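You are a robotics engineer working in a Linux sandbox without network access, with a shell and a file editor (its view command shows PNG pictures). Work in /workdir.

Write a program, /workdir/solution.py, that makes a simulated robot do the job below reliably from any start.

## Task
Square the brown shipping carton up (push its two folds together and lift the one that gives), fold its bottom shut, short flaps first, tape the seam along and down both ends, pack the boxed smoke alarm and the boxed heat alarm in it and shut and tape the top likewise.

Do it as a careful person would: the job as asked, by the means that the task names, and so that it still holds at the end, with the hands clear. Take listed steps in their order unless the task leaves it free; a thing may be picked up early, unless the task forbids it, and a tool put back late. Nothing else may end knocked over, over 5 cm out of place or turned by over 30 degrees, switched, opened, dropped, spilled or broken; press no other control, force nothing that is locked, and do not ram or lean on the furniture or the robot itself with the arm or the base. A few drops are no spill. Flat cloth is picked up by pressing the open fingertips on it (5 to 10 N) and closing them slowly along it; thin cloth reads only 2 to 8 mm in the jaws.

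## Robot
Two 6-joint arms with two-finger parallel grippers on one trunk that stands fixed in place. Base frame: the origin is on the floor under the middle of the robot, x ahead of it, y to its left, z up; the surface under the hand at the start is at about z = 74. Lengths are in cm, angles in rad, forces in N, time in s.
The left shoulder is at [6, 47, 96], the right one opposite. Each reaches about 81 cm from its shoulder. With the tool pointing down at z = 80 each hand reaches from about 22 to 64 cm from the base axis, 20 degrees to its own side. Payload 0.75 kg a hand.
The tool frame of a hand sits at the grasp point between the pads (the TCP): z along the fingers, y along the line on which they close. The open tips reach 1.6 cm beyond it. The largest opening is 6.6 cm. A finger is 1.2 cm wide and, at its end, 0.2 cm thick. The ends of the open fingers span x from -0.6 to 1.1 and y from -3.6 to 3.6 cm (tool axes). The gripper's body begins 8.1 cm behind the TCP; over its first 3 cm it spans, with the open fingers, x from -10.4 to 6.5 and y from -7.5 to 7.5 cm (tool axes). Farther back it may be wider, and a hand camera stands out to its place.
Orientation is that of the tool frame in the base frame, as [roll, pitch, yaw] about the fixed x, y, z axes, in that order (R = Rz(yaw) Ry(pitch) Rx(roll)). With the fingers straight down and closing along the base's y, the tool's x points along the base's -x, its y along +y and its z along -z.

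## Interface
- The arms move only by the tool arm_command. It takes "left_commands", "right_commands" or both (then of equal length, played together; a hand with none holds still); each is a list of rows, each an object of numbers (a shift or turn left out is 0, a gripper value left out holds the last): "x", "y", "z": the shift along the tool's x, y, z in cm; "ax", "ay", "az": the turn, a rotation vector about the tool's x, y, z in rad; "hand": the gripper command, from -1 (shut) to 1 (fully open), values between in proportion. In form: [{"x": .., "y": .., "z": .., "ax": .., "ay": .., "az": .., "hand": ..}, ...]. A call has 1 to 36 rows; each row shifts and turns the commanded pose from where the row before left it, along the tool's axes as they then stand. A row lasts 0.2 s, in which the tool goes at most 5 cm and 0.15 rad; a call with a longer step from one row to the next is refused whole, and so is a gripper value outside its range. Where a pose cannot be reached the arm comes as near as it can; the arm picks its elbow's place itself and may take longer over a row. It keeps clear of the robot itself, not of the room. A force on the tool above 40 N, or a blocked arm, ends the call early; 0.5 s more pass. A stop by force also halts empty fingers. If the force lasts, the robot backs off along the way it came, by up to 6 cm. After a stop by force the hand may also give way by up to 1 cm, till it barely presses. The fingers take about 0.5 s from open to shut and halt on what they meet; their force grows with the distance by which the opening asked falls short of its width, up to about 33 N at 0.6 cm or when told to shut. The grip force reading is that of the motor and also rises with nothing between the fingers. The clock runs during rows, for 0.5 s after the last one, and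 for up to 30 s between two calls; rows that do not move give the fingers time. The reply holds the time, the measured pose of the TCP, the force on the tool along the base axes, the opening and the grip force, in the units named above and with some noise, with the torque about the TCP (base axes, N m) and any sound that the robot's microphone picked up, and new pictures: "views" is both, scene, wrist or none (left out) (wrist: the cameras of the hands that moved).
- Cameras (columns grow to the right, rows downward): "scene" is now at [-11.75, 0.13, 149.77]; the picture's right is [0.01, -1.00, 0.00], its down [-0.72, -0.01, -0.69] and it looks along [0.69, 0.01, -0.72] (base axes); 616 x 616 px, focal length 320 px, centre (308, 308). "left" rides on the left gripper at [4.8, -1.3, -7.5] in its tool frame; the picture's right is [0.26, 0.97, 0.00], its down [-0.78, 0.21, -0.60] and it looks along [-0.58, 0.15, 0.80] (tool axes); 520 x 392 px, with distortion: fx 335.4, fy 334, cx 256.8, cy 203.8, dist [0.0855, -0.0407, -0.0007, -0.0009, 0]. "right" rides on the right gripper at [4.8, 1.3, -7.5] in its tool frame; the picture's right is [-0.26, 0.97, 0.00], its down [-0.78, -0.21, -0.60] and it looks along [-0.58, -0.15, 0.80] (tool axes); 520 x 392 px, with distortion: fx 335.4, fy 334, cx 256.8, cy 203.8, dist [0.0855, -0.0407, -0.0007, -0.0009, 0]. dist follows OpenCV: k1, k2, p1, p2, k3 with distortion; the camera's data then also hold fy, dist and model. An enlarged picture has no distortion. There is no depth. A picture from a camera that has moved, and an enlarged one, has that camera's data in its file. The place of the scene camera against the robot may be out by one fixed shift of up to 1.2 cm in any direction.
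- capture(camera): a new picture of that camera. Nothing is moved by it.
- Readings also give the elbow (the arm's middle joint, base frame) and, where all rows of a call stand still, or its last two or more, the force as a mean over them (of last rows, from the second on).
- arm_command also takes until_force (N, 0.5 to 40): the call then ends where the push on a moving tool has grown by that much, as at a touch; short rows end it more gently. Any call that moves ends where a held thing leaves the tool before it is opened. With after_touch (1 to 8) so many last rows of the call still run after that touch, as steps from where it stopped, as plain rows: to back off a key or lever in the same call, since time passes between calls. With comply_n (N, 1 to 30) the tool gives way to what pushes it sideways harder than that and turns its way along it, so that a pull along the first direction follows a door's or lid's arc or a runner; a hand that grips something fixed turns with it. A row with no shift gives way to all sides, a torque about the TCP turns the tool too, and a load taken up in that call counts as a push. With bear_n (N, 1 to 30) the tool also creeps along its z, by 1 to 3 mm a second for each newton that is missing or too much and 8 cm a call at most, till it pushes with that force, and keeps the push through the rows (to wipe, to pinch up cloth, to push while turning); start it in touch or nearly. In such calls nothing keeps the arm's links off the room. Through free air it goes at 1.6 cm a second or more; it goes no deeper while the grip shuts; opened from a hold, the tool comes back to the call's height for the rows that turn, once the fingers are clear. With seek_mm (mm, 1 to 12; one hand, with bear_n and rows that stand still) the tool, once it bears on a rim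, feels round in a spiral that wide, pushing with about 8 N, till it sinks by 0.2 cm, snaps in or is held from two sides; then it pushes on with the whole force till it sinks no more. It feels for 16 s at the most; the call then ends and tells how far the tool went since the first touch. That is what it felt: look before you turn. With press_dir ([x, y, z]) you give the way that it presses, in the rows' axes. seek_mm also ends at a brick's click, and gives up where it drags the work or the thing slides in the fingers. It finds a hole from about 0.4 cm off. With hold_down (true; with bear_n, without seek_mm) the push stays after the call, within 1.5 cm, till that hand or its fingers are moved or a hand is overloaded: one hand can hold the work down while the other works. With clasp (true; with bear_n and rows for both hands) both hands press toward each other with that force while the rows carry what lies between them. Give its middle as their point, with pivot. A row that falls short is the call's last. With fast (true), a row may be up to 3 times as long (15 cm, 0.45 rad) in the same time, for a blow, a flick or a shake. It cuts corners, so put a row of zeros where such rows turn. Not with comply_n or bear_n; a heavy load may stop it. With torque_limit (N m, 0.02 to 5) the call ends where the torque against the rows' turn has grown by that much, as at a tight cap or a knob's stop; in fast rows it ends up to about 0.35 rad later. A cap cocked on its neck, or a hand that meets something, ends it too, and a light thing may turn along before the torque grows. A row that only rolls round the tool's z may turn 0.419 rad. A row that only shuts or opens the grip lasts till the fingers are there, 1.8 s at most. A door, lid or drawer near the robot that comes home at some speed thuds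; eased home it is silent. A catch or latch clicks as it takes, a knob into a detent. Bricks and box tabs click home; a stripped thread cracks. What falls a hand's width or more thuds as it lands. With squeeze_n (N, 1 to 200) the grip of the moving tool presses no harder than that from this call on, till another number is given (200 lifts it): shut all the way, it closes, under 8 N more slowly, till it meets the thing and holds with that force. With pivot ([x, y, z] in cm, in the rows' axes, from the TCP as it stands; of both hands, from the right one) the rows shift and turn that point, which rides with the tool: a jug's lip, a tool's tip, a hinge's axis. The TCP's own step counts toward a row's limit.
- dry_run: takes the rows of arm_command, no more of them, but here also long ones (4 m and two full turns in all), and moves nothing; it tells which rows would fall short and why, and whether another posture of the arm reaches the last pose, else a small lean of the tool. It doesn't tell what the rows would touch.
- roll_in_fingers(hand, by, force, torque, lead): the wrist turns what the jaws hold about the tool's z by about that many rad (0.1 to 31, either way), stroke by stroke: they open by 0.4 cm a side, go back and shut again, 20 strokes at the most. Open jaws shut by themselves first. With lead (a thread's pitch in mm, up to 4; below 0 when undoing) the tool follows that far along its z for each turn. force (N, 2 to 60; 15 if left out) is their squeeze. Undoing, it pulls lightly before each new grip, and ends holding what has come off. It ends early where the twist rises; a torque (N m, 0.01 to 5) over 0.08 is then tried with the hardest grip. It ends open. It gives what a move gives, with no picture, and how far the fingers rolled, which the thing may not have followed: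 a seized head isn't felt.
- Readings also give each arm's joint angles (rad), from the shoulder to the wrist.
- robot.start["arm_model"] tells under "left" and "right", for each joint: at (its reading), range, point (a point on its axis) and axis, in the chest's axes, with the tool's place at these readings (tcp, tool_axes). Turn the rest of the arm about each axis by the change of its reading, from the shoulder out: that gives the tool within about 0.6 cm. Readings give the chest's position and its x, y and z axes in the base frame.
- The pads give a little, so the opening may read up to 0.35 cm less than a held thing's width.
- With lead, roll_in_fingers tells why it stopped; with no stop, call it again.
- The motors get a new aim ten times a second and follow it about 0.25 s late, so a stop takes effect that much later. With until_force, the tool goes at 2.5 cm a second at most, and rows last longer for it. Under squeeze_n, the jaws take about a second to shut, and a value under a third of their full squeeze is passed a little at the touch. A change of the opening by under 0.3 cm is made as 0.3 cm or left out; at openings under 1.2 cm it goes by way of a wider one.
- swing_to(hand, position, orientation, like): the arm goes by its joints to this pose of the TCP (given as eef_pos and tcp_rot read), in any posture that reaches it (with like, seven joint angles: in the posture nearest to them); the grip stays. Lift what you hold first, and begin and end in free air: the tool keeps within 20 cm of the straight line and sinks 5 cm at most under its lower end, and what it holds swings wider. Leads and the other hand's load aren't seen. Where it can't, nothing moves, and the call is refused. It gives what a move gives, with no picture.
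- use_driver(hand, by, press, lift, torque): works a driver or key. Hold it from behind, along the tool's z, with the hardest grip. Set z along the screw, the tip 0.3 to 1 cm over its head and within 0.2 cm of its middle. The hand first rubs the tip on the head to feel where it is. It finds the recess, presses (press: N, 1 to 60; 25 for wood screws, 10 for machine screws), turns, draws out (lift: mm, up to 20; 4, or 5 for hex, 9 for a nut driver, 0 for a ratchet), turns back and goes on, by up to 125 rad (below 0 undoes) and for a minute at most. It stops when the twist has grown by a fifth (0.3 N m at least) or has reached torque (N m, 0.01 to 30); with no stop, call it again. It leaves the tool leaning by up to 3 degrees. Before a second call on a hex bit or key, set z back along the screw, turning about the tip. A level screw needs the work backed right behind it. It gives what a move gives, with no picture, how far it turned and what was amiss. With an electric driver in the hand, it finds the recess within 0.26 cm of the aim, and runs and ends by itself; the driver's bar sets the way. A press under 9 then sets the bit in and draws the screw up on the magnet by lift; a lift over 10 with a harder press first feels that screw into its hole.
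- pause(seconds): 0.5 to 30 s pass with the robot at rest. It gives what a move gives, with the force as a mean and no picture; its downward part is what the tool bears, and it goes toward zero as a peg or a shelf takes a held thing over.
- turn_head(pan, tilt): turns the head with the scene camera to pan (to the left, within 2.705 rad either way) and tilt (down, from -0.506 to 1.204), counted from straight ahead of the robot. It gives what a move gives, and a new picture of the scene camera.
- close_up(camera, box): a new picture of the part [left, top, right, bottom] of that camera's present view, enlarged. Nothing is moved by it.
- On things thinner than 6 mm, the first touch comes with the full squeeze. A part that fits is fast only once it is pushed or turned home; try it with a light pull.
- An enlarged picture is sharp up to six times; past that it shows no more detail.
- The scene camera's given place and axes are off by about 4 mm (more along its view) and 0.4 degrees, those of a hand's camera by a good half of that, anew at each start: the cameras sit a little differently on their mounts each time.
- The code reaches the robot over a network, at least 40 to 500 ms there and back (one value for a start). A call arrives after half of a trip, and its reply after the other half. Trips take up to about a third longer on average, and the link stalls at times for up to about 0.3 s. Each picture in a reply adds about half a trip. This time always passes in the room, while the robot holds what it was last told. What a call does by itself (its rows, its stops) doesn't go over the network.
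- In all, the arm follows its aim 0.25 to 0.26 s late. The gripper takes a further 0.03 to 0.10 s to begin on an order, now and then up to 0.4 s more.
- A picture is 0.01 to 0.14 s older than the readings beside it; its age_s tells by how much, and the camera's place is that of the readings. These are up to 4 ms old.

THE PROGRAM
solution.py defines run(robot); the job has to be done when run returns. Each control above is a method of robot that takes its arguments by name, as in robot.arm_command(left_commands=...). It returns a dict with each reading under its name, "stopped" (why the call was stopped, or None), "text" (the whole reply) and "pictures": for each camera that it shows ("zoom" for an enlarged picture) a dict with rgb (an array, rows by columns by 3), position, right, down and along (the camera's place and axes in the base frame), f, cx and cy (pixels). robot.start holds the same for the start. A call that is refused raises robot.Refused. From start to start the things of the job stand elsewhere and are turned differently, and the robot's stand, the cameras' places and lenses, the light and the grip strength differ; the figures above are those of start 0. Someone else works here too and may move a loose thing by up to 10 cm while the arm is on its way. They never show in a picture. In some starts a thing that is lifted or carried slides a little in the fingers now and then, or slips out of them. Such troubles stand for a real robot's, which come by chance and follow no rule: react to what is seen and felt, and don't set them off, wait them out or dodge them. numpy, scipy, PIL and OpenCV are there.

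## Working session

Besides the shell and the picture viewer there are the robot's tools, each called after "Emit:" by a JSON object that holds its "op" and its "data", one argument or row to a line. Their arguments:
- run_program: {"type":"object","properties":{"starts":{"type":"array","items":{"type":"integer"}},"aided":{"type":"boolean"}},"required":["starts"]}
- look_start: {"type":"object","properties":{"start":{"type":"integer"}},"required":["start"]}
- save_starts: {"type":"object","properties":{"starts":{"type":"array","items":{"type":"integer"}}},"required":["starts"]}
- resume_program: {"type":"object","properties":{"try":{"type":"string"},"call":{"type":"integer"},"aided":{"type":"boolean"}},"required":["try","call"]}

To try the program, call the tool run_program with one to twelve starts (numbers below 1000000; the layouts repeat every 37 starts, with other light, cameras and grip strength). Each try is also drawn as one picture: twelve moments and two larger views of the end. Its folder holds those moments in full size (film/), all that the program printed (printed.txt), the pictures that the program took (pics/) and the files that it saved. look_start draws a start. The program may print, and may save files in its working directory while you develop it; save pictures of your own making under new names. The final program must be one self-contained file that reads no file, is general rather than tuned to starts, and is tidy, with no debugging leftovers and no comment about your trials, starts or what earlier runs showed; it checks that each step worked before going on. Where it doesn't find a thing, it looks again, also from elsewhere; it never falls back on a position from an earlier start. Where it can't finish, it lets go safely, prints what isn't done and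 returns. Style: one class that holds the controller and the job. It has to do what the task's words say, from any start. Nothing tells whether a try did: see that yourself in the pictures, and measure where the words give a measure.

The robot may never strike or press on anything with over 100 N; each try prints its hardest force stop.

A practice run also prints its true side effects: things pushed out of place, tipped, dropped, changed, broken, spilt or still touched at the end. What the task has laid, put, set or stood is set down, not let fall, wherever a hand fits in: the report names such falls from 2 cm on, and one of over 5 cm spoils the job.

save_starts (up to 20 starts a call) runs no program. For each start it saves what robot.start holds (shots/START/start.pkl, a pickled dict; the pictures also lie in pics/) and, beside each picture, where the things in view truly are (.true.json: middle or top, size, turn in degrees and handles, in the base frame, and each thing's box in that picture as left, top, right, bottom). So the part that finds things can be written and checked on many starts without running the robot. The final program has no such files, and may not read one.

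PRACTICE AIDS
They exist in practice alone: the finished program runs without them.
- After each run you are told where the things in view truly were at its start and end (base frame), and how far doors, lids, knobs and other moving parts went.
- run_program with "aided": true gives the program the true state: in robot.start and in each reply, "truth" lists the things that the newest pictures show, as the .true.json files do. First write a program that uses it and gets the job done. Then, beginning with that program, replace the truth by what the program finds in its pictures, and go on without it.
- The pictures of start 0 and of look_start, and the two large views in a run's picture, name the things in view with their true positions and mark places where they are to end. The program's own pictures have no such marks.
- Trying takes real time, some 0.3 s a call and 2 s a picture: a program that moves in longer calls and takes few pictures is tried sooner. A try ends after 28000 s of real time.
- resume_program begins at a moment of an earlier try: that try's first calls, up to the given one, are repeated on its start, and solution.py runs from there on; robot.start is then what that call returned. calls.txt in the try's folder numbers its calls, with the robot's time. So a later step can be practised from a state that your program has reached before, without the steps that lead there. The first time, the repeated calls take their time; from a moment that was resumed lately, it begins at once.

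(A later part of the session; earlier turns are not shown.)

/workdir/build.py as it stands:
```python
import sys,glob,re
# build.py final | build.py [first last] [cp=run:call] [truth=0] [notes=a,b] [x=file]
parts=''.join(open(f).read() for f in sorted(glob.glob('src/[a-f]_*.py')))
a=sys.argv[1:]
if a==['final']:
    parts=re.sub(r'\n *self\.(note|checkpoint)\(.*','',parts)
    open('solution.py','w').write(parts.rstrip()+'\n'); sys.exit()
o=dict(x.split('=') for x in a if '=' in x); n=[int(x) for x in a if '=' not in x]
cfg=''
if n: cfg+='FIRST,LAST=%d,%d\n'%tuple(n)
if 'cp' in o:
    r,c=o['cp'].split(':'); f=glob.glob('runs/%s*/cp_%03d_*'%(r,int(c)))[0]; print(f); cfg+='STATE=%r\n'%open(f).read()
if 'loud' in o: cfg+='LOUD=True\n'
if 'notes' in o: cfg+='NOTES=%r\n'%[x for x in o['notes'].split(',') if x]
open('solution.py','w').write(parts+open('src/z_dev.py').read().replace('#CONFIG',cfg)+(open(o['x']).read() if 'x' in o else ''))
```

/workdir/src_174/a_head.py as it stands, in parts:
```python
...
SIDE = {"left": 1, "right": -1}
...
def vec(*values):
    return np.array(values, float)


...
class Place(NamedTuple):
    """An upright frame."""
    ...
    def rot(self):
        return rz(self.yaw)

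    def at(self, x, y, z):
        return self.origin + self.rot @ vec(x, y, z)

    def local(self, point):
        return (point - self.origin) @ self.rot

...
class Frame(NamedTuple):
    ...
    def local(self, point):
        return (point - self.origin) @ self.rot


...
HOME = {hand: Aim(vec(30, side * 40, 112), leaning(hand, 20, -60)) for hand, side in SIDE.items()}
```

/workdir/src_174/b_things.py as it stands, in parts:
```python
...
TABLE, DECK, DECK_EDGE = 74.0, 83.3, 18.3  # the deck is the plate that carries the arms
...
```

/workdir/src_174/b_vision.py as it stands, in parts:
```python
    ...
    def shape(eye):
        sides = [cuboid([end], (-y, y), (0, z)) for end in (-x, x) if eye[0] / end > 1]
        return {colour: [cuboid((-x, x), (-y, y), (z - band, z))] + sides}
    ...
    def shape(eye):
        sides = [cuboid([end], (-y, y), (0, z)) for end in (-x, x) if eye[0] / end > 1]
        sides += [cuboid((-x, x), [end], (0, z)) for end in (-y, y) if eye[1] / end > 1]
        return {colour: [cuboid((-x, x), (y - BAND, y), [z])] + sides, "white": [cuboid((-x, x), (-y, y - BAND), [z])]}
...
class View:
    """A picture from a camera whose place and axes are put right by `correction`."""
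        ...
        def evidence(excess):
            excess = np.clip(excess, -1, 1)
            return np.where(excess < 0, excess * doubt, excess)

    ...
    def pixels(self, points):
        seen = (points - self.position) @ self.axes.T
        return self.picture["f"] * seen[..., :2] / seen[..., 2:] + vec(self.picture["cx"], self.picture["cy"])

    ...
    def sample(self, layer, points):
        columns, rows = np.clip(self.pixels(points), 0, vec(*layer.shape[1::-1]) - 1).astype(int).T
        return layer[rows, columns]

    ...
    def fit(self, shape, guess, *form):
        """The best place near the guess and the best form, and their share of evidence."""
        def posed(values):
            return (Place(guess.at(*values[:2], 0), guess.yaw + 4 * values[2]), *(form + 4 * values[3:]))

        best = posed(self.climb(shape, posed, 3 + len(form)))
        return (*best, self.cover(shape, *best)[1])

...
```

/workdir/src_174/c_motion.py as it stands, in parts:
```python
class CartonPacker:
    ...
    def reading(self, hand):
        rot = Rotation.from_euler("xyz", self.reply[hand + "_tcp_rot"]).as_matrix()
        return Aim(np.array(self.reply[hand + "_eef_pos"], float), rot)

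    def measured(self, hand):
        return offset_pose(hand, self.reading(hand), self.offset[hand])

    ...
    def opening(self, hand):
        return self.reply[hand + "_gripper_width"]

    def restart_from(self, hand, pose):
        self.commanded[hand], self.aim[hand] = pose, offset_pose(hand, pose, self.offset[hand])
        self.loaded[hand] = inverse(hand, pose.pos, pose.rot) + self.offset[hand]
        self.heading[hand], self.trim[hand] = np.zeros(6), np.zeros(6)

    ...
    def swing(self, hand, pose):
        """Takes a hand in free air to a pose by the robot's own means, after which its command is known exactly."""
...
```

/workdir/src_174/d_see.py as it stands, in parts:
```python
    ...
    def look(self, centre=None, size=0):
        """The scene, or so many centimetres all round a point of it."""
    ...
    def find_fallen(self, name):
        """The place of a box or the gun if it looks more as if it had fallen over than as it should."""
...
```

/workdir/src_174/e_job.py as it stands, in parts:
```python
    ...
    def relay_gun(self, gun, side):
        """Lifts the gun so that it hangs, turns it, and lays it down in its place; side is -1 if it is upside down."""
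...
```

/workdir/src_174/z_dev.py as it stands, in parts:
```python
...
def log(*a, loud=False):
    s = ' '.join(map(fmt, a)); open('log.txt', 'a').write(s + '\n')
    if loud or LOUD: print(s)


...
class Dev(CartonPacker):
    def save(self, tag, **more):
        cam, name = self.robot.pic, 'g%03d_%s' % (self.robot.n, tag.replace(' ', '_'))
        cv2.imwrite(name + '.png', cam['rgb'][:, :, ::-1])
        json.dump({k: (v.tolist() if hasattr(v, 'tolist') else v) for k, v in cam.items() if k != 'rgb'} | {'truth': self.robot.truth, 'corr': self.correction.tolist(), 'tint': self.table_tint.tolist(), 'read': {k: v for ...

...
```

```bash
cd /workdir && grep -n "^GUN_\|^HANDLE\|_BLOCK =\|^WRIST_ROOM\|^HOME\|^TAPING\|^BOX_SPOTS" src/*.py; sed -n '/^def drawn_in/,/^$/p;/^def joint_margin/,/^$/p' src/*.py; sed -n '/def look(/,/def face/p' src/d_see.py | head -50; cat > x20.py <<'EOF'
def gun_log(job, tag):
    job.look(vec(52,-50,84), 30); job.save(tag)
    t = job.robot.T.get('red tape gun')
    if not t: return log(job.robot.n, tag, 'no gun', 'tcp', job.measured('right').pos, 'w', job.opening('right'), loud=True)
    log(job.robot.n, tag, np.array(t['centre']), 'yaw', t['yaw'], 'tilt', t.get('tilt'), 'handle', t.get('handles'), 'tcp', job.measured('right').pos, 'w', job.opening('right'), loud=True)

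def wrap_calls(job):
    real = job.play
    def play(steps):
        try: real(steps)
        finally:
            if job.gripping: gun_log(job, 'play')
    job.play = play

def custom(job):
    job.robot.n = 278
    job.astray.add('tape gun')
    job.carton = Place(vec(36.6,-13.4,94.85),47)
    for h in SIDE: job.restart_from(h, job.reading(h)); job.jaw[h] = None
    job.swing('right', HOME['right'])
    gun_log(job, 'start')
    wrap_calls(job)
    gun = job.find_fallen('tape gun'); log('found', gun, job.seen['tape gun'][0].__name__, 'home', job.gun_home, loud=True)
    try: job.relay_gun(gun, -1)
    finally: gun_log(job, 'end')
EOF
python3 build.py cp=176:178 notes=x x=x20.py
```

```text
src/a_head.py:229:HOME = {hand: Aim(vec(30, side * 40, 112), leaning(hand, 20, -60)) for hand, side in SIDE.items()}
src/b_things.py:5:DECK_BLOCK = Place(vec(DECK_EDGE - 25, 0, TABLE), 0), vec(50, 140, DECK - TABLE)
src/b_things.py:6:ARM_BLOCK = Place(SHOULDER["right"], 0).level(DECK), vec(15, 15, 20)  # the foot of the right arm
src/b_things.py:7:WRIST_ROOM = 21.2, -64.5  # a low right wrist is clear of the robot's body beyond this x, or beyond this y
src/b_things.py:24:GUN_MIDDLE, GUN_ROLLER = vec(0, 0, 2.9), vec(14.3, -5.15, 2.95)
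src/b_things.py:26:HANDLE = 2.2  # as the jaws read it
src/b_things.py:27:HANDLE_DIP = 0.7  # by which its end lies lower when the gun is upside down
src/b_things.py:28:GUN_TIP, GUN_SPAN = 15.3, 28.3  # its x, and its distance from where the end of the handle is gripped
src/b_things.py:29:GUN_GIVE = 0.2  # cm by which the roller yields to each newton, unseen by the joints
src/b_things.py:30:GUN_DRIFT = 0.018  # cm by which it strays sideways for each centimetre along the seam
src/b_things.py:31:GUN_GRASP = Aim(vec(-4.2, -1.69, 2.7), ry(-45) @ DOWN @ rz(180))
src/b_things.py:32:GUN_LANE = Place(vec(42, -43, TABLE), 22)  # free table beside the carton, where the gun can do no harm if it falls
src/b_things.py:33:GUN_SAG = 8  # by which it turns in the pads, until its handle lies against the palm
src/b_vision.py:13:BOX_SPOTS = np.vstack([cuboid(range(-14, 18, 2), range(-24, 24, 2), [DECK]),
src/b_vision.py:15:GUN_SPOTS = cuboid(range(20, 64, 2), range(-80, -20, 2), [TABLE])
def joint_margin(hand, aims):
    """How far (rad) the arm keeps from its limits and from being stretched along these aims."""
    q = np.array([inverse(hand, aim.pos, aim.rot) for aim in aims])
    if len(q) > 1 and np.abs(np.diff(q, axis=0)).max() > np.pi:
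        return -1.0
    return min((q - JOINT_LOW).min(), (JOINT_HIGH - q).min(), q[:, 2].min() - 0.3)

def drawn_in(hand, aim):
    """The aim, moved level toward the shoulder as far as it takes to keep the arm bent."""
    wrist = aim.pos - HAND * aim.rot[:, 2] - SHOULDER[hand]
    share = np.sqrt(max(REACH ** 2 - wrist[2] ** 2, 0)) / np.hypot(*wrist[:2])
    return aim.shifted(min(share - 1, 0) * wrist * vec(1, 1, 0))

    def look(self, centre=None, size=0):
        """The scene, or so many centimetres all round a point of it."""
        if centre is None or self.overview is None:
            picture = self.robot.capture(camera="scene")["pictures"]["scene"]
            self.overview = View(picture, self.correction, self.table_tint)
        if centre is None:
            return self.overview
        limit = vec(*self.overview.tint.shape[1::-1])
        half = min(size * self.overview.scale(centre), limit.min() / 2)
        middle = np.clip(self.overview.pixels(centre), half, limit - half)
        box = np.r_[middle - half, middle + half].astype(int).tolist()
        return View(self.robot.close_up(camera="scene", box=box)["pictures"]["zoom"], self.correction, self.table_tint)

    def look_at(self, shape, place, *form):
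        points = np.vstack(sum(shape(UP, *form).values(), []))
        low, high = points.min(axis=0), points.max(axis=0)
        return self.look(place.at(*(low + high) / 2), np.linalg.norm(high - low) / 2 + 7)

    def look_from(self, hand):
        """What the camera of a hand at rest shows."""
        picture = self.robot.close_up(camera=hand, box=HAND_VIEW)["pictures"]["zoom"]
        read, pose = self.reading(hand), self.measured(hand)
        rot = pose.rot @ read.rot.T
        placed = {axis: rot @ picture[axis] for axis in ("right", "down", "along")}
        placed["position"] = pose.pos + rot @ (picture["position"] - read.pos)
        return View({**picture, **placed}, np.zeros(6), self.table_tint)

    def face(self, pan=0.0, tilt=1.1):
runs/176_start195/cp_178_5_taping_the_bottom.b64
```

Emit:
{"op": "resume_program", "data": {
  "try": "175_start195",
  "call": 278,
  "aided": true
}}

```text
start 195: the program ran to its end; ended at 464 s after 14 calls; force stops 0; side effects: shipper back bottom is still touched; shipper front bottom is still touched; sh smoke is still touched; sh heat is still touched; picture: runs/177_start195/film.png
truly, at the start (base frame, cm): boxed smoke alarm middle [45.8, 6.5, 79.2], turned -18.0 degrees; brown shipping carton inside top [35.1, -12.5, 82.8], turned -91.0 degrees; boxed heat alarm middle [57.1, 18.6, 79.2], turned 166.0 degrees; brown shipping carton front bottom flap middle [30.2, -12.4, 74.2], turned to 0.0 degrees (shut 90.0, open 0.0); brown shipping carton left bottom flap middle [30.6, -8.9, 74.9], turned to 0.0 degrees (shut 90.0, open 0.0); brown shipping carton back bottom flap middle [29.8, -29.4, 75.2], turned to 0.0 degrees (shut 90.0, open 0.0); brown shipping carton left wall middle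 [40.9, -9.1, 74.9], turned to 2.0 degrees (shut 90.0, open 0.0); brown shipping carton back wall middle [40.5, -29.6, 75.2], turned to 178.0 degrees (shut 90.0, open 0.0); brown shipping carton left top flap middle [51.1, -9.3, 74.9], turned to 0.0 degrees (shut 90.0, open 0.0); brown shipping carton front top flap middle [51.4, -12.8, 74.2], turned to 0.0 degrees (shut 90.0, open 0.0); brown shipping carton back top flap middle [51.1, -29.8, 75.2], turned to 0.0 degrees (shut 90.0, open 0.0)
truly, at the end (base frame, cm): brown shipping carton middle [31.7, -20.2, 88.9], turned -42.0 degrees; boxed smoke alarm middle [-6.1, -3.8, 88.5], turned 91.0 degrees; boxed heat alarm middle [7.3, -3.8, 88.5], turned 92.0 degrees; brown shipping carton left bottom flap middle [31.7, -8.5, 94.8], turned to 90.0 degrees (shut 90.0, open 0.0); brown shipping carton front bottom flap middle [34.6, -17.1, 95.2], turned to 89.5 degrees (shut 90.0, open 0.0); brown shipping carton back bottom flap middle [40.5, -10.6, 95.2], turned to 90.3 degrees (shut 90.0, open 0.0); brown shipping carton left wall middle [28.5, -5.6, 88.9], turned to 89.9 degrees (shut 90.0, open 0.0); brown shipping carton back wall middle [43.4, -7.4, 88.9], turned to 90.1 degrees (shut 90.0, open 0.0); brown shipping carton right bottom flap middle [43.3, -19.1, 94.8], turned to 90.0 degrees (shut 90.0, open 0.0); brown shipping carton left top flap middle [28.5, -5.6, 78.6], turned to 0.0 degrees (shut 90.0, open 0.0); brown shipping carton right wall middle [46.5, -22.0, 88.9], turned to 89.9 degrees (shut 90.0, open 0.0); brown shipping carton front top flap middle [31.7, -20.2, 78.3], turned to 1.2 degrees (shut 90.0, open 0.0); brown shipping carton right top flap middle [46.5, -22.0, 78.7], turned to 0.7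 degrees (shut 90.0, open 0.0)
truly, parts that move: brown shipping carton front bottom flap turns from 90 (shut) to 0 (open) degrees: 0 at the start, -3.2 to 90.3 on the way, 89.5 at the end; brown shipping carton left bottom flap turns from 90 (shut) to 0 (open) degrees: 0 at the start, 0 to 101.8 on the way, 90 at the end; brown shipping carton back bottom flap turns from 90 (shut) to 0 (open) degrees: 0 at the start, -4.9 to 90.3 on the way, 90.3 at the end; brown shipping carton left wall turns from 90 (shut) to 0 (open) degrees: 2 at the start, 2 to 135 on the way, 89.9 at the end; brown shipping carton back wall turns from 90 (shut) to 0 (open) degrees: 178 at the start, 45 to 178 on the way, 90.1 at the end; brown shipping carton left top flap turns from 90 (shut) to 0 (open) degrees: 0 at the start, 0 to 0 on the way, 0 at the end; brown shipping carton front top flap turns from 90 (shut) to 0 (open) degrees: 0 at the start, -0.2 to 3.7 on the way, 1.2 at the end; brown shipping carton back top flap turns from 90 (shut) to 0 (open) degrees: 0 at the start, -0.5 to 4.1 on the way, 0.7 at the end
281 start no gun tcp [ 29.46 -40.57 111.72] w 2.49
289 fallen tape gun 0 (58.8 -50.8 74.0|161) 0.34 0.37  
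FAILED KeyError('tape gun') ['custom:1983']
292 failed  | (37.5 -13.8 88.9|48) wall 90 B 90 90 90 90 T 0 - 1 1
```

```bash
cd /workdir && grep -h "fallen tape gun" runs/*/log.txt | wc -l; grep "fallen tape gun" runs/*/log.txt | cut -c6-110 | awk '{print}' | head -70; sed -n '/def find_fallen/,/def find_gun/p' src/d_see.py; sed -n '/^def tints/,/^class View/p' src/b_vision.py; cat runs/175_start195/pics/383_zoom.json | head -c 600
```

```text
66
122_start43/log.txt:408 fallen tape gun (38.3 -59.9 74.0|66) 0.54 0.23  
122_start43/log.txt:433 fallen tape gun (40.6 -52.7 74.0|26) 0.26 0.92  
128_start61/log.txt:257 fallen tape gun (46.6 -58.5 74.0|27) 0.29 0.93  
128_start61/log.txt:418 fallen tape gun (46.5 -58.5 74.0|27) 0.29 0.94  
133_start90/log.txt:267 fallen tape gun (35.6 -80.9 74.0|396) 0.33 0.94  
134_start90/log.txt:266 fallen tape gun (36.6 -43.6 74.0|60) 0.25 0.94  
134_start93/log.txt:217 fallen tape gun (41.3 -53.2 74.0|26) 0.27 0.92  
134_start98/log.txt:446 fallen tape gun (56.5 -53.8 74.0|98) 0.28 0.91  
136_start43/log.txt:109 fallen tape gun (36.0 -50.3 74.0|26) 0.25 0.91  
136_start43/log.txt:133 fallen tape gun (42.2 -52.4 74.0|25) 0.26 0.91  
136_start43/log.txt:167 fallen tape gun (34.6 -46.3 74.0|36) 0.25 0.91  
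136_start43/log.txt:184 fallen tape gun (34.6 -46.3 74.0|36) 0.25 0.91  
136_start43/log.txt:202 fallen tape gun (34.6 -46.3 74.0|35) 0.25 0.91  
136_start43/log.txt:221 fallen tape gun (34.6 -46.3 74.0|36) 0.25 0.92  
136_start90/log.txt:115 fallen tape gun (36.2 -51.5 74.0|23) 0.24 0.91  
136_start90/log.txt:139 fallen tape gun (37.3 -63.8 74.0|23) 0.29 0.93  
136_start90/log.txt:171 fallen tape gun (34.9 -47.4 74.0|33) 0.25 0.92  
136_start90/log.txt:189 fallen tape gun (34.9 -47.4 74.0|33) 0.26 0.92  
136_start90/log.txt:206 fallen tape gun (34.9 -47.3 74.0|33) 0.26 0.92  
136_start90/log.txt:224 fallen tape gun (34.9 -47.4 74.0|33) 0.25 0.92  
137_start43/log.txt:113 fallen tape gun (34.6 -46.4 74.0|36) 0.25 0.92  
137_start43/log.txt:150 fallen tape gun (42.6 -52.4 74.0|25) 0.26 0.91  
137_start43/log.txt:186 fallen tape gun (37.3 -55.4 74.0|10) 0.22 0.90  
137_start43/log.txt:205 fallen tape gun (37.4 -55.4 74.0|11) 0.22 0.90  
137_start43/log.txt:222 fallen tape gun (37.4 -55.4 74.0|11) 0.22 0.90  
137_start43/log.txt:240 fallen tape gun (37.4 -55.4 74.0|11) 0.22 0.90  
137_start90/log.txt:115 fallen tape gun (35.0 -46.8 74.0|48) 0.26 0.94  
137_start90/log.txt:172 fallen tape gun (37.1 -56.2 74.0|22) 0.26 0.92  
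137_start90/log.txt:204 fallen tape gun (36.8 -64.3 74.0|22) 0.29 0.92  
137_start90/log.txt:237 fallen tape gun (38.6 -50.2 74.0|37) 0.27 0.93  
138_start43/log.txt:113 fallen tape gun (40.8 -54.3 74.0|28) 0.27 0.92  
138_start43/log.txt:144 fallen tape gun (36.2 -52.5 74.0|-0) 0.20 0.91  
138_start43/log.txt:181 fallen tape gun (42.8 -52.4 74.0|26) 0.26 0.92  
138_start43/log.txt:207 fallen tape gun (41.8 -53.2 74.0|26) 0.26 0.92  
139_start109/log.txt:231 fallen tape gun (42.7 -51.3 74.0|32) 0.27 0.93  
139_start109/log.txt:482 fallen tape gun (43.3 -48.8 74.0|25) 0.25 0.93  
142_start109/log.txt:484 fallen tape gun (43.3 -48.7 74.0|24) 0.24 0.93  
146_start58/log.txt:442 fallen tape gun (46.6 -61.4 74.0|31) 0.32 0.96  
147_start37/log.txt:256 fallen tape gun (43.6 -51.4 74.0|18) 0.22 0.91  
147_start37/log.txt:417 fallen tape gun (43.4 -51.4 74.0|19) 0.22 0.91  
147_start90/log.txt:267 fallen tape gun (36.5 -66.2 74.0|31) 0.31 0.93  
147_start90/log.txt:421 fallen tape gun (36.6 -66.2 74.0|31) 0.31 0.93  
147_start97/log.txt:456 fallen tape gun (53.0 -51.2 74.0|132) -0.23 0.14  
147_start97/log.txt:484 fallen tape gun (52.8 -51.3 74.0|132) -0.23 0.14  
147_start97/log.txt:512 fallen tape gun (52.8 -51.3 74.0|133) -0.23 0.14  
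147_start97/log.txt:540 fallen tape gun (52.8 -51.3 74.0|133) -0.23 0.14  
149_start97/log.txt:461 fallen tape gun 1 (50.5 -49.6 74.0|129) 0.53 0.14  
149_start97/log.txt:474 fallen tape gun 1 (49.3 -50.6 74.0|135) 0.51 0.02  
149_start97/log.txt:487 fallen tape gun 1 (48.1 -51.9 74.0|140) 0.60 0.00  
149_start97/log.txt:500 fallen tape gun 1 (46.9 -53.3 74.0|143) 0.57 0.02  
149_start97/log.txt:523 fallen tape gun 0 (39.4 -66.1 74.0|182) 0.58 0.43  
149_start97/log.txt:550 fallen tape gun 0 None 0 0 thud, thud 
149_start97/log.txt:573 fallen tape gun 0 None 0 0  
150_start97/log.txt:534 fallen tape gun 0 (39.4 -66.1 74.0|182) 0.58 0.42  
151_start97/log.txt:534 fallen tape gun 0 (39.4 -66.1 74.0|182) 0.58 0.43  
152_start97/log.txt:534 fallen tape gun 0 (39.4 -66.1 74.0|182) 0.58 0.43  
153_start97/log.txt:461 fallen tape gun 1 (50.4 -49.5 74.0|129) 0.54 0.14  
153_start97/log.txt:474 fallen tape gun 0 (39.4 -60.1 74.0|184) 0.58 0.41  
153_start97/log.txt:509 fallen tape gun 1 (41.2 -61.7 74.0|24) 0.62 0.92  
153_start97/log.txt:547 fallen tape gun 1 (47.6 -54.2 74.0|112) 0.71 0.89  
153_start97/log.txt:614 fallen tape gun 1 (43.2 -45.0 74.0|58) 0.70 0.94  
154_start122/log.txt:494 fallen tape gun 1 (47.0 -53.3 74.0|107) 0.72 0.90  
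159_start146/log.txt:447 fallen tape gun 0 (39.2 -47.3 74.0|66) 0.55 0.24  
159_start146/log.txt:493 fallen tape gun 1 (40.2 -47.7 74.0|24) 0.65 0.93  
172_start178/log.txt:486 fallen tape gun 1 (40.8 -56.9 74.0|21) 0.63 0.93  
177_start195/log.txt:289 fallen tape gun 0 (58.8 -50.8 74.0|161) 0.34 0.37  
    def find_fallen(self, name):
        """The place of a box or the gun if it looks more as if it had fallen over than as it should."""
        def best(shape):
            guess = self.look().search(shape, spots, range(0, 360, 30), [()])
            return (shape, *self.look_at(shape, *guess).fit(shape, *guess)) if guess else (shape, None, 0)

        if name not in self.astray:
            return None
        if name in BOXES:
            usual, spots = box_shape(BOXES[name], self.bands[name]), BOX_SPOTS
            shapes = [fallen_box_shape(BOXES[name])]
        else:
            usual, spots, shapes = gun_shape, GUN_SPOTS, [flipped_gun_shape, *STANDING_GUNS]
        shape, place, share = max(map(best, shapes), key=lambda found: found[2])
        self.note("fallen", name, shapes.index(shape), place, share, best(usual)[2], loud=True)
        if share < max(best(usual)[2] + 0.1, 0.2):
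            return None
        self.seen[name] = shape, place
        return place

    def find_gun(self):
def tints(rgb):
    """Brightness, redness and yellowness of each pixel; shadows change only the first."""
    red, green, blue = cv2.split(np.log(cv2.GaussianBlur(rgb.astype(np.float32), (0, 0), 0.9) + 4))
    return np.dstack([np.maximum(red, blue), red - green, green - blue])


class View:
{"position": [-13.8, 0.01, 147.45], "right": [0.0004, -1.0, 0.0], "down": [-0.8902, -0.0004, -0.4556], "along": [0.4556, 0.0002, -0.8902], "f": 1206.0, "cx": -257.0, "cy": 766.9, "age_s": 0.022}
```

```bash
cd /workdir && cat > gv.py <<'EOF'
# offline test of the fallen gun's recognition
import json,glob,sys,time,os
exec(''.join(open(f).read() for f in sorted(glob.glob('src/[ab]_*.py'))))
np.set_printoptions(precision=2,suppress=True,linewidth=170)
def calib(run):
    j=json.load(open(sorted(glob.glob('runs/%s/g*tape_gun.json'%run))[0])); return np.array(j['corr']),np.array(j['tint'])
def load(f,cal):
    j=json.load(open(f[:-3]+'json')); p={k:np.array(v) if isinstance(v,list) else v for k,v in j.items() if k!='truth'}; p['rgb']=cv2.imread(f)[:,:,::-1]
    return View(p,*cal)
def pic_of(run,call):
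    pics=sorted(glob.glob('runs/%s/pics/*.png'%run))[3:]; k=0; out={}
    for l in open('runs/%s/calls.txt'%run):
        c=l.split()
        if c[3] in('capture','close_up','turn_head'): out[int(c[0])]=pics[k]; k+=1
    return [out[c] for c in sorted(out) if c<=call]
def draw(v,shape,place,*form):
    im=(255*(v.picture['rgb'][:,:,::-1]/255.)**.7).astype(np.uint8).copy()
    for c,S in shape(place.local(v.position),*form).items():
        for s in S: cv2.polylines(im,[cv2.convexHull((16*(v.pixels(place.origin+s@place.rot.T)-.5)).astype(np.int32))],True,(0,255,0),1,cv2.LINE_AA,4)
    return im
def sheet(ims,cols=3,S=420):
    ims=[cv2.resize(i,(S,S),interpolation=cv2.INTER_AREA) for i in ims]
    while len(ims)%cols: ims.append(ims[0]*0)
    cv2.imwrite('m.png',np.vstack([np.hstack(ims[i:i+cols]) for i in range(0,len(ims),cols)]))
def layer(e): return cv2.cvtColor((127*(e+1)).astype(np.uint8),cv2.COLOR_GRAY2BGR)
def last_pair(run,call):
    ps=pic_of(run,call); z=[p for p in ps if 'zoom' in p][-1]; s=[p for p in ps if 'scene' in p][-1]; return s,z
CASES=[('122_start43',408,'122_start43',(38.3,-59.9,66)),('149_start97',523,'149_start97',(39.4,-66.1,182)),('159_start146',447,'159_start146',(39.2,-47.3,66)),
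       ('175_start195',286,'176_start195',(58.8,-50.8,161)),('175_start195',347,'176_start195',(56,-50,145))]
if __name__=='__main__':
    ims=[]
    for run,call,cr,g in CASES:
        s,z=last_pair(run,call); v=load(z,calib(cr)); p,sh=v.fit(flipped_gun_shape,Place(vec(*g[:2],TABLE),g[2]))
        spot=p.at(3,1,5.7); print(run,z,p,sh,'plate tint',v.sample(v.tint,spot[None]),'table',calib(cr)[1])
        ims+=[draw(v,flipped_gun_shape,p),layer(v.evidence['white']),layer(v.evidence['roll']),layer(v.evidence['handle'])]
    sheet(ims,4,330)
EOF
python3 gv.py
```

```text
Traceback (most recent call last):
  File "/workdir/gv.py", line 33, in <module>
    s,z=last_pair(run,call); v=load(z,calib(cr)); p,sh=v.fit(flipped_gun_shape,Place(vec(*g[:2],TABLE),g[2]))
        ~~~~~~~~~^^^^^^^^^^
  File "/workdir/gv.py", line 27, in last_pair
    ps=pic_of(run,call); z=[p for p in ps if 'zoom' in p][-1]; s=[p for p in ps if 'scene' in p][-1]; return s,z
  File "/workdir/gv.py", line 14, in pic_of
    if c[3] in('capture','close_up','turn_head'): out[int(c[0])]=pics[k]; k+=1
                                                                 ~~~~^^^
IndexError: list index out of range
```

View /workdir/m.png

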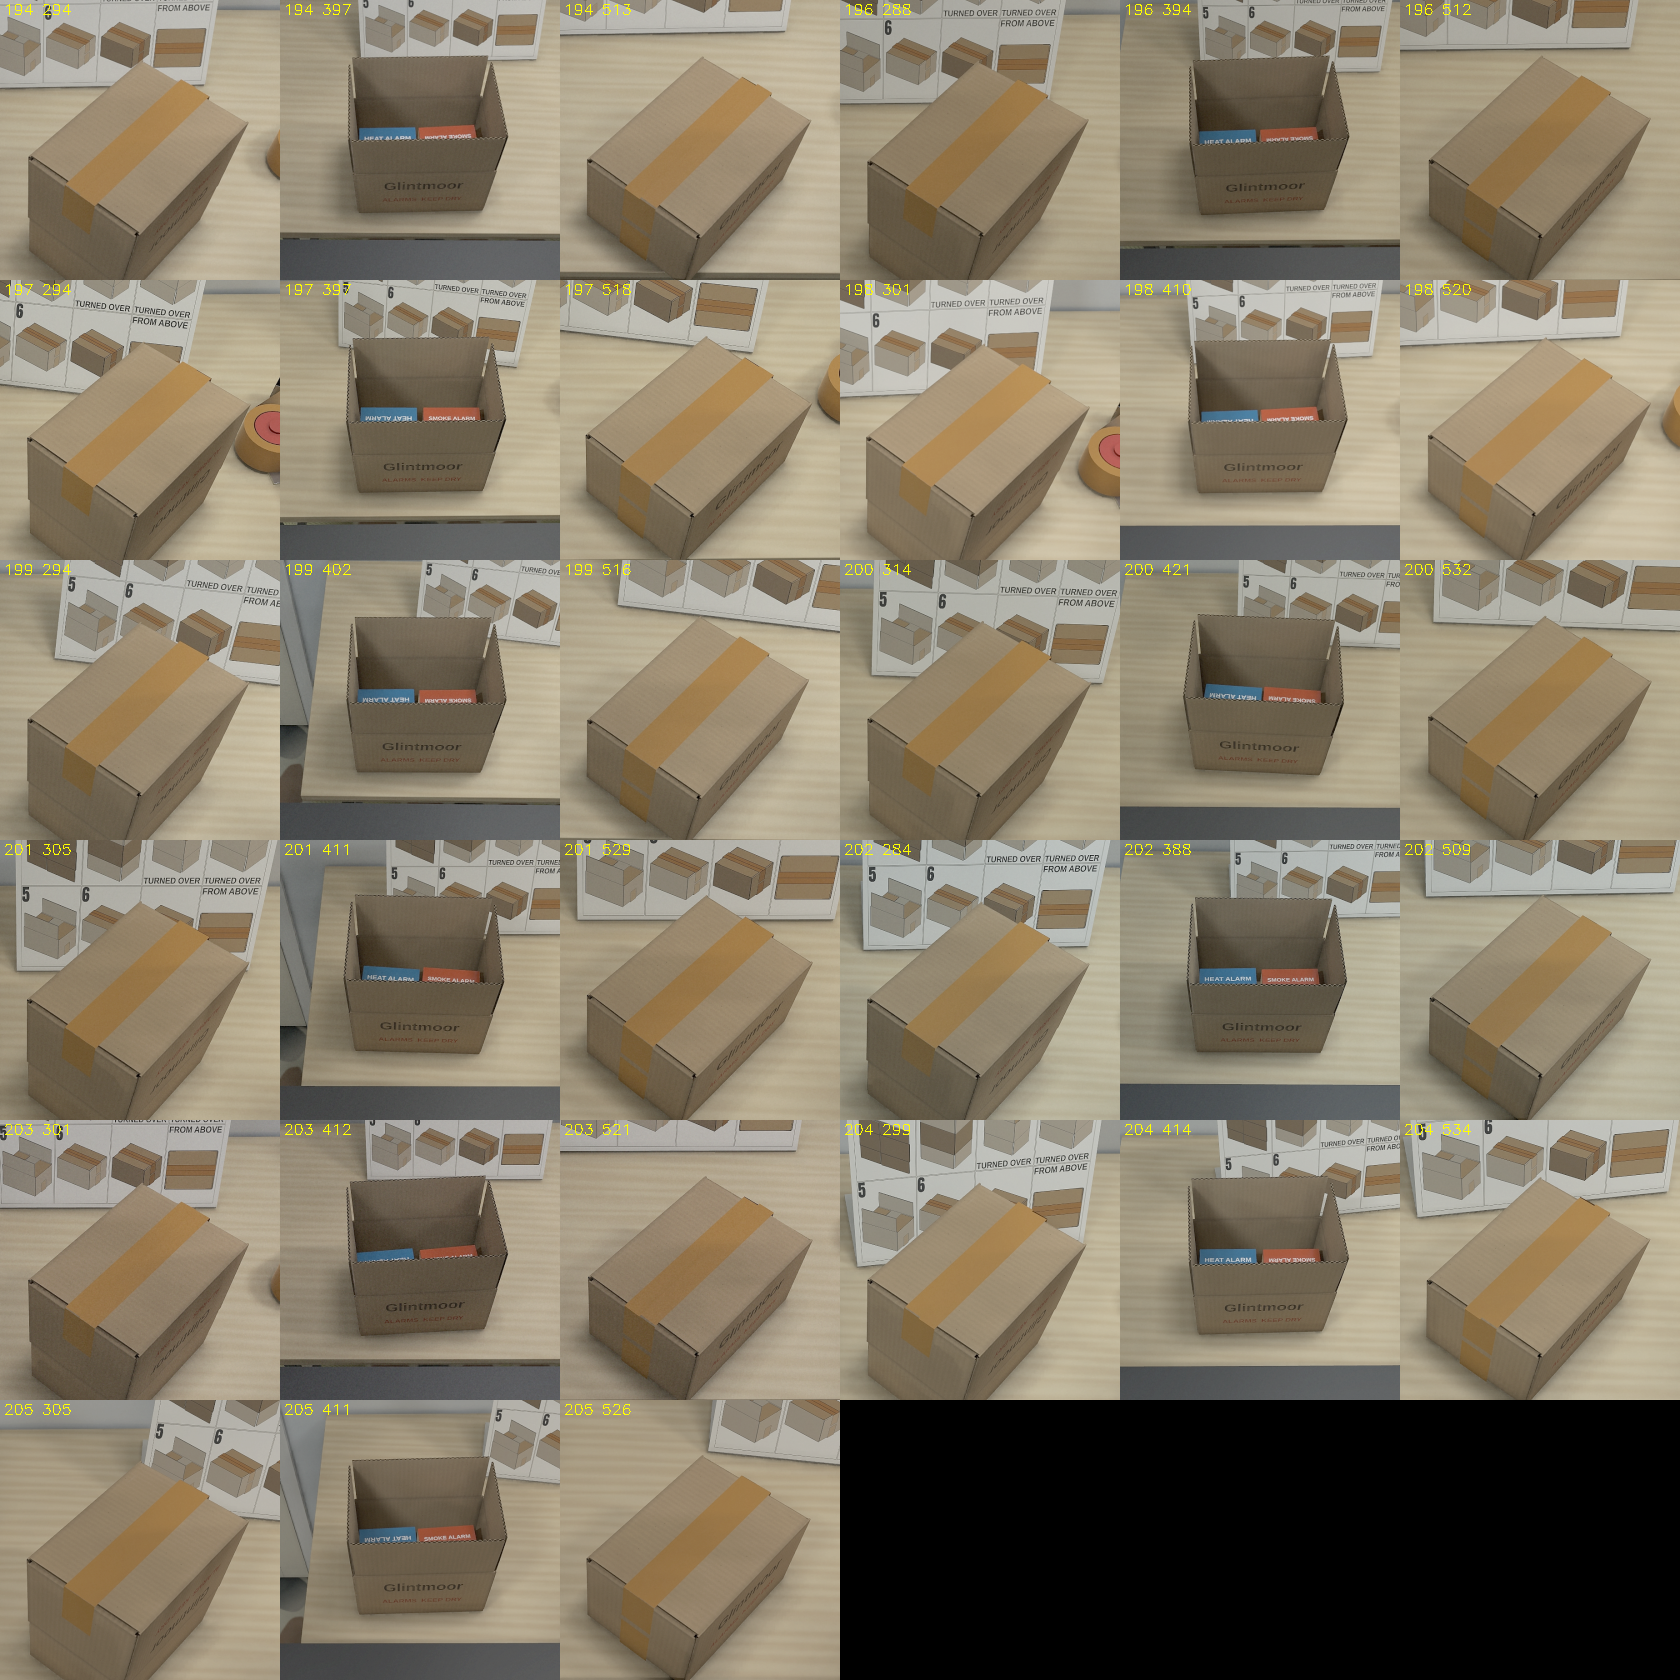

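```bash
cd /workdir && for r in 122_start43 149_start97 159_start146 153_start97; do echo $r $(ls runs/$r/pics/*.png | wc -l) $(grep -c -E "capture|close_up|turn_head" runs/$r/calls.txt) $(head -1 runs/$r/calls.txt) $(ls runs/$r/g*tape_gun.json | wc -l); done; ls runs/122_start43/pics/*.png | xargs -n1 basename | head -12 | tr '\n' ' '; ls runs/122_start43/ | head -30 | tr '\n' ' '; df -h /workdir | tail -1
```

```text
122_start43 18 127 1 0.9 s swing_to 1
149_start97 88 195 1 0.8 s swing_to 0
159_start146 130 127 1 0.8 s swing_to 5
153_start97 74 181 1 0.8 s swing_to 3
598_zoom.png 603_scene.png 604_zoom.png 605_scene.png 606_zoom.png 607_scene.png 608_zoom.png 611_zoom.png 616_zoom.png 628_scene.png 629_zoom.png 630_scene.png calls.txt film film.png g413_still.json g413_still.png g418_hanging.json g418_hanging.png g437_tape_gun.json g437_tape_gun.png g438_end.json g438_end.png log.txt pics printed.txt solution.py /dev/vda        252G   29G   54G  35% /ls: cannot access 'runs/149_start97/g*tape_gun.json': No such file or directory
xargs: basename: terminated by signal 13
```

```bash
cd /workdir && python3 - <<'EOF'
s=open('gv.py').read()
a=s.index('def pic_of'); b=s.index('def draw')
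s=s[:a]+'''def pic_of(run,call):
    pics=[p for p in sorted(glob.glob('runs/%s/pics/*.png'%run)) if '/000_' not in p]
    calls=[int(l.split()[0]) for l in open('runs/%s/calls.txt'%run) if l.split()[3] in('capture','close_up','turn_head')]
    return [p for c,p in list(zip(calls[::-1],pics[::-1]))[::-1] if c<=call]
'''+s[b:]
s=s.replace("('149_start97',523,'149_start97'","('149_start97',523,'147_start97'")
open('gv.py','w').write(s)
EOF
python3 gv.py && cp m.png m_a.png
```

```text
Traceback (most recent call last):
  File "/workdir/gv.py", line 31, in <module>
    s,z=last_pair(run,call); v=load(z,calib(cr)); p,sh=v.fit(flipped_gun_shape,Place(vec(*g[:2],TABLE),g[2]))
        ~~~~~~~~~^^^^^^^^^^
  File "/workdir/gv.py", line 25, in last_pair
    ps=pic_of(run,call); z=[p for p in ps if 'zoom' in p][-1]; s=[p for p in ps if 'scene' in p][-1]; return s,z
                           ~~~~~~~~~~~~~~~~~~~~~~~~~~~~~~^^^^
IndexError: list index out of range
```

```bash
cd /workdir && tail -45 runs/122_start43/calls.txt | awk '{printf "%s:%s ",$1,substr($4,1,4)}'; echo; ls runs/122_start43/pics/*.png | sed 's/.*\///' | tr '\n' ' '; echo; head -12 runs/122_start43/log.txt | cut -c1-120; ls runs/149_start97/pics/*.png | sed 's/.*\///' | tr '\n' ' '; ls runs/121_start43/pics/*.png | sed 's/.*\///' | tail -12 | tr '\n' ' '
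```

```text
533:arm_ 534:clos 535:arm_ 536:arm_ 537:arm_ 538:arm_ 539:arm_ 540:clos 541:swin 542:swin 543:arm_ 544:capt 545:clos 546:capt 547:clos 548:capt 549:clos 550:arm_ 551:arm_ 552:clos 553:arm_ 554:arm_ 555:arm_ 556:arm_ 557:clos 558:arm_ 559:arm_ 560:arm_ 561:arm_ 562:arm_ 563:arm_ 564:arm_ 565:arm_ 566:arm_ 567:arm_ 568:arm_ 569:capt 570:clos 571:capt 572:clos 573:capt 574:clos 575:capt 576:clos 577:clos 
598_zoom.png 603_scene.png 604_zoom.png 605_scene.png 606_zoom.png 607_scene.png 608_zoom.png 611_zoom.png 616_zoom.png 628_scene.png 629_zoom.png 630_scene.png 631_zoom.png 632_scene.png 633_zoom.png 634_scene.png 635_zoom.png 636_zoom.png 
408 fallen tape gun (38.3 -59.9 74.0|66) 0.54 0.23  
410 relay 180 0 0 0 0.30  
412 q arrival 0.06 [-0.04 -0.02  0.04]  
413 still (38.3 -59.9 74.0|66) (38.3 -59.9 74.0|66) 96.79 96.79 0.54  
414 q arrival 0.16 [-0.09 -0.07 -0.11]  
418 hanging  | (nan nan nan|nan) wall - B - - - - T - - - - gun x nan tilt 106
421 q down [102.28   0.06   0.9    0.3 ]  
422 q down [102.16   0.14   1.02   0.8 ]  
423 q down [101.95   0.13   1.09   0.6 ]  
424 q down [101.92   0.3    1.77   3.7 ]  
425 q down [101.9    0.47   2.43   3.4 ]  
433 fallen tape gun (40.6 -52.7 74.0|26) 0.26 0.92  
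491_zoom.png 501_scene.png 502_zoom.png 505_zoom.png 507_scene.png 508_zoom.png 509_scene.png 510_zoom.png 511_scene.png 512_zoom.png 513_scene.png 514_zoom.png 515_scene.png 516_zoom.png 520_scene.png 521_zoom.png 522_scene.png 523_zoom.png 524_scene.png 525_zoom.png 526_scene.png 527_zoom.png 528_scene.png 529_zoom.png 533_scene.png 534_zoom.png 535_scene.png 536_zoom.png 537_scene.png 538_zoom.png 539_scene.png 540_zoom.png 541_scene.png 542_zoom.png 546_scene.png 547_zoom.png 548_scene.png 549_zoom.png 550_scene.png 551_zoom.png 552_scene.png 553_zoom.png 554_scene.png 555_zoom.png 559_zoom.png 564_zoom.png 567_zoom.png 569_scene.png 570_zoom.png 571_scene.png 572_zoom.png 573_scene.png 574_zoom.png 575_scene.png 576_zoom.png 577_scene.png 578_zoom.png 584_zoom.png 601_scene.png 602_scene.png 603_scene.png 604_scene.png 605_scene.png 606_scene.png 607_scene.png 608_scene.png 609_scene.png 610_scene.png 611_scene.png 612_scene.png 613_scene.png 614_zoom.png 619_zoom.png 622_zoom.png 624_scene.png 625_scene.png 626_scene.png 627_scene.png 628_scene.png 629_scene.png 630_scene.png 631_scene.png 632_scene.png 633_scene.png 634_scene.png 635_scene.png 636_scene.png 637_zoom.png 624_scene.png 625_zoom.png 626_scene.png 627_zoom.png 628_scene.png 629_scene.png 630_scene.png 631_scene.png 632_scene.png 633_zoom.png 634_scene.png 635_zoom.png 
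```

```bash
cd /workdir && python3 - <<'EOF'
s=open('gv.py').read()
s=s.replace("('122_start43',408,","('122_start43',549,")
open('gv.py','w').write(s)
EOF
python3 gv.py && cp m.png m_a.png
```

```text
122_start43 runs/122_start43/pics/608_zoom.png Place(origin=array([ 38.24, -59.84,  74.  ]), yaw=np.float64(65.55614055913814)) 0.5391818826475162 plate tint [[-0.26 -0.15 -0.27]] table [5.18 0.09 0.24]
149_start97 runs/149_start97/pics/576_zoom.png Place(origin=array([ 39.41, -66.09,  74.  ]), yaw=np.float64(181.75868605564614)) 0.5859023096867787 plate tint [[-0.27 -0.14 -0.27]] table [5.11 0.13 0.27]
159_start146 runs/159_start146/pics/495_zoom.png Place(origin=array([ 39.27, -47.32,  74.  ]), yaw=np.float64(66.33438136968448)) 0.5592756420959006 plate tint [[-0.2  -0.15 -0.28]] table [4.85 0.06 0.21]
175_start195 runs/175_start195/pics/324_zoom.png Place(origin=array([ 58.72, -50.8 ,  74.  ]), yaw=np.float64(161.22885866463503)) 0.3381473588721366 plate tint [[-0.53 -0.14 -0.26]] table [5.06 0.14 0.27]
175_start195 runs/175_start195/pics/387_zoom.png Place(origin=array([ 61.13, -48.63,  74.  ]), yaw=np.float64(143.93426986643883)) 0.26187630720241917 plate tint [[-0.54 -0.14 -0.26]] table [5.06 0.14 0.27]
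```

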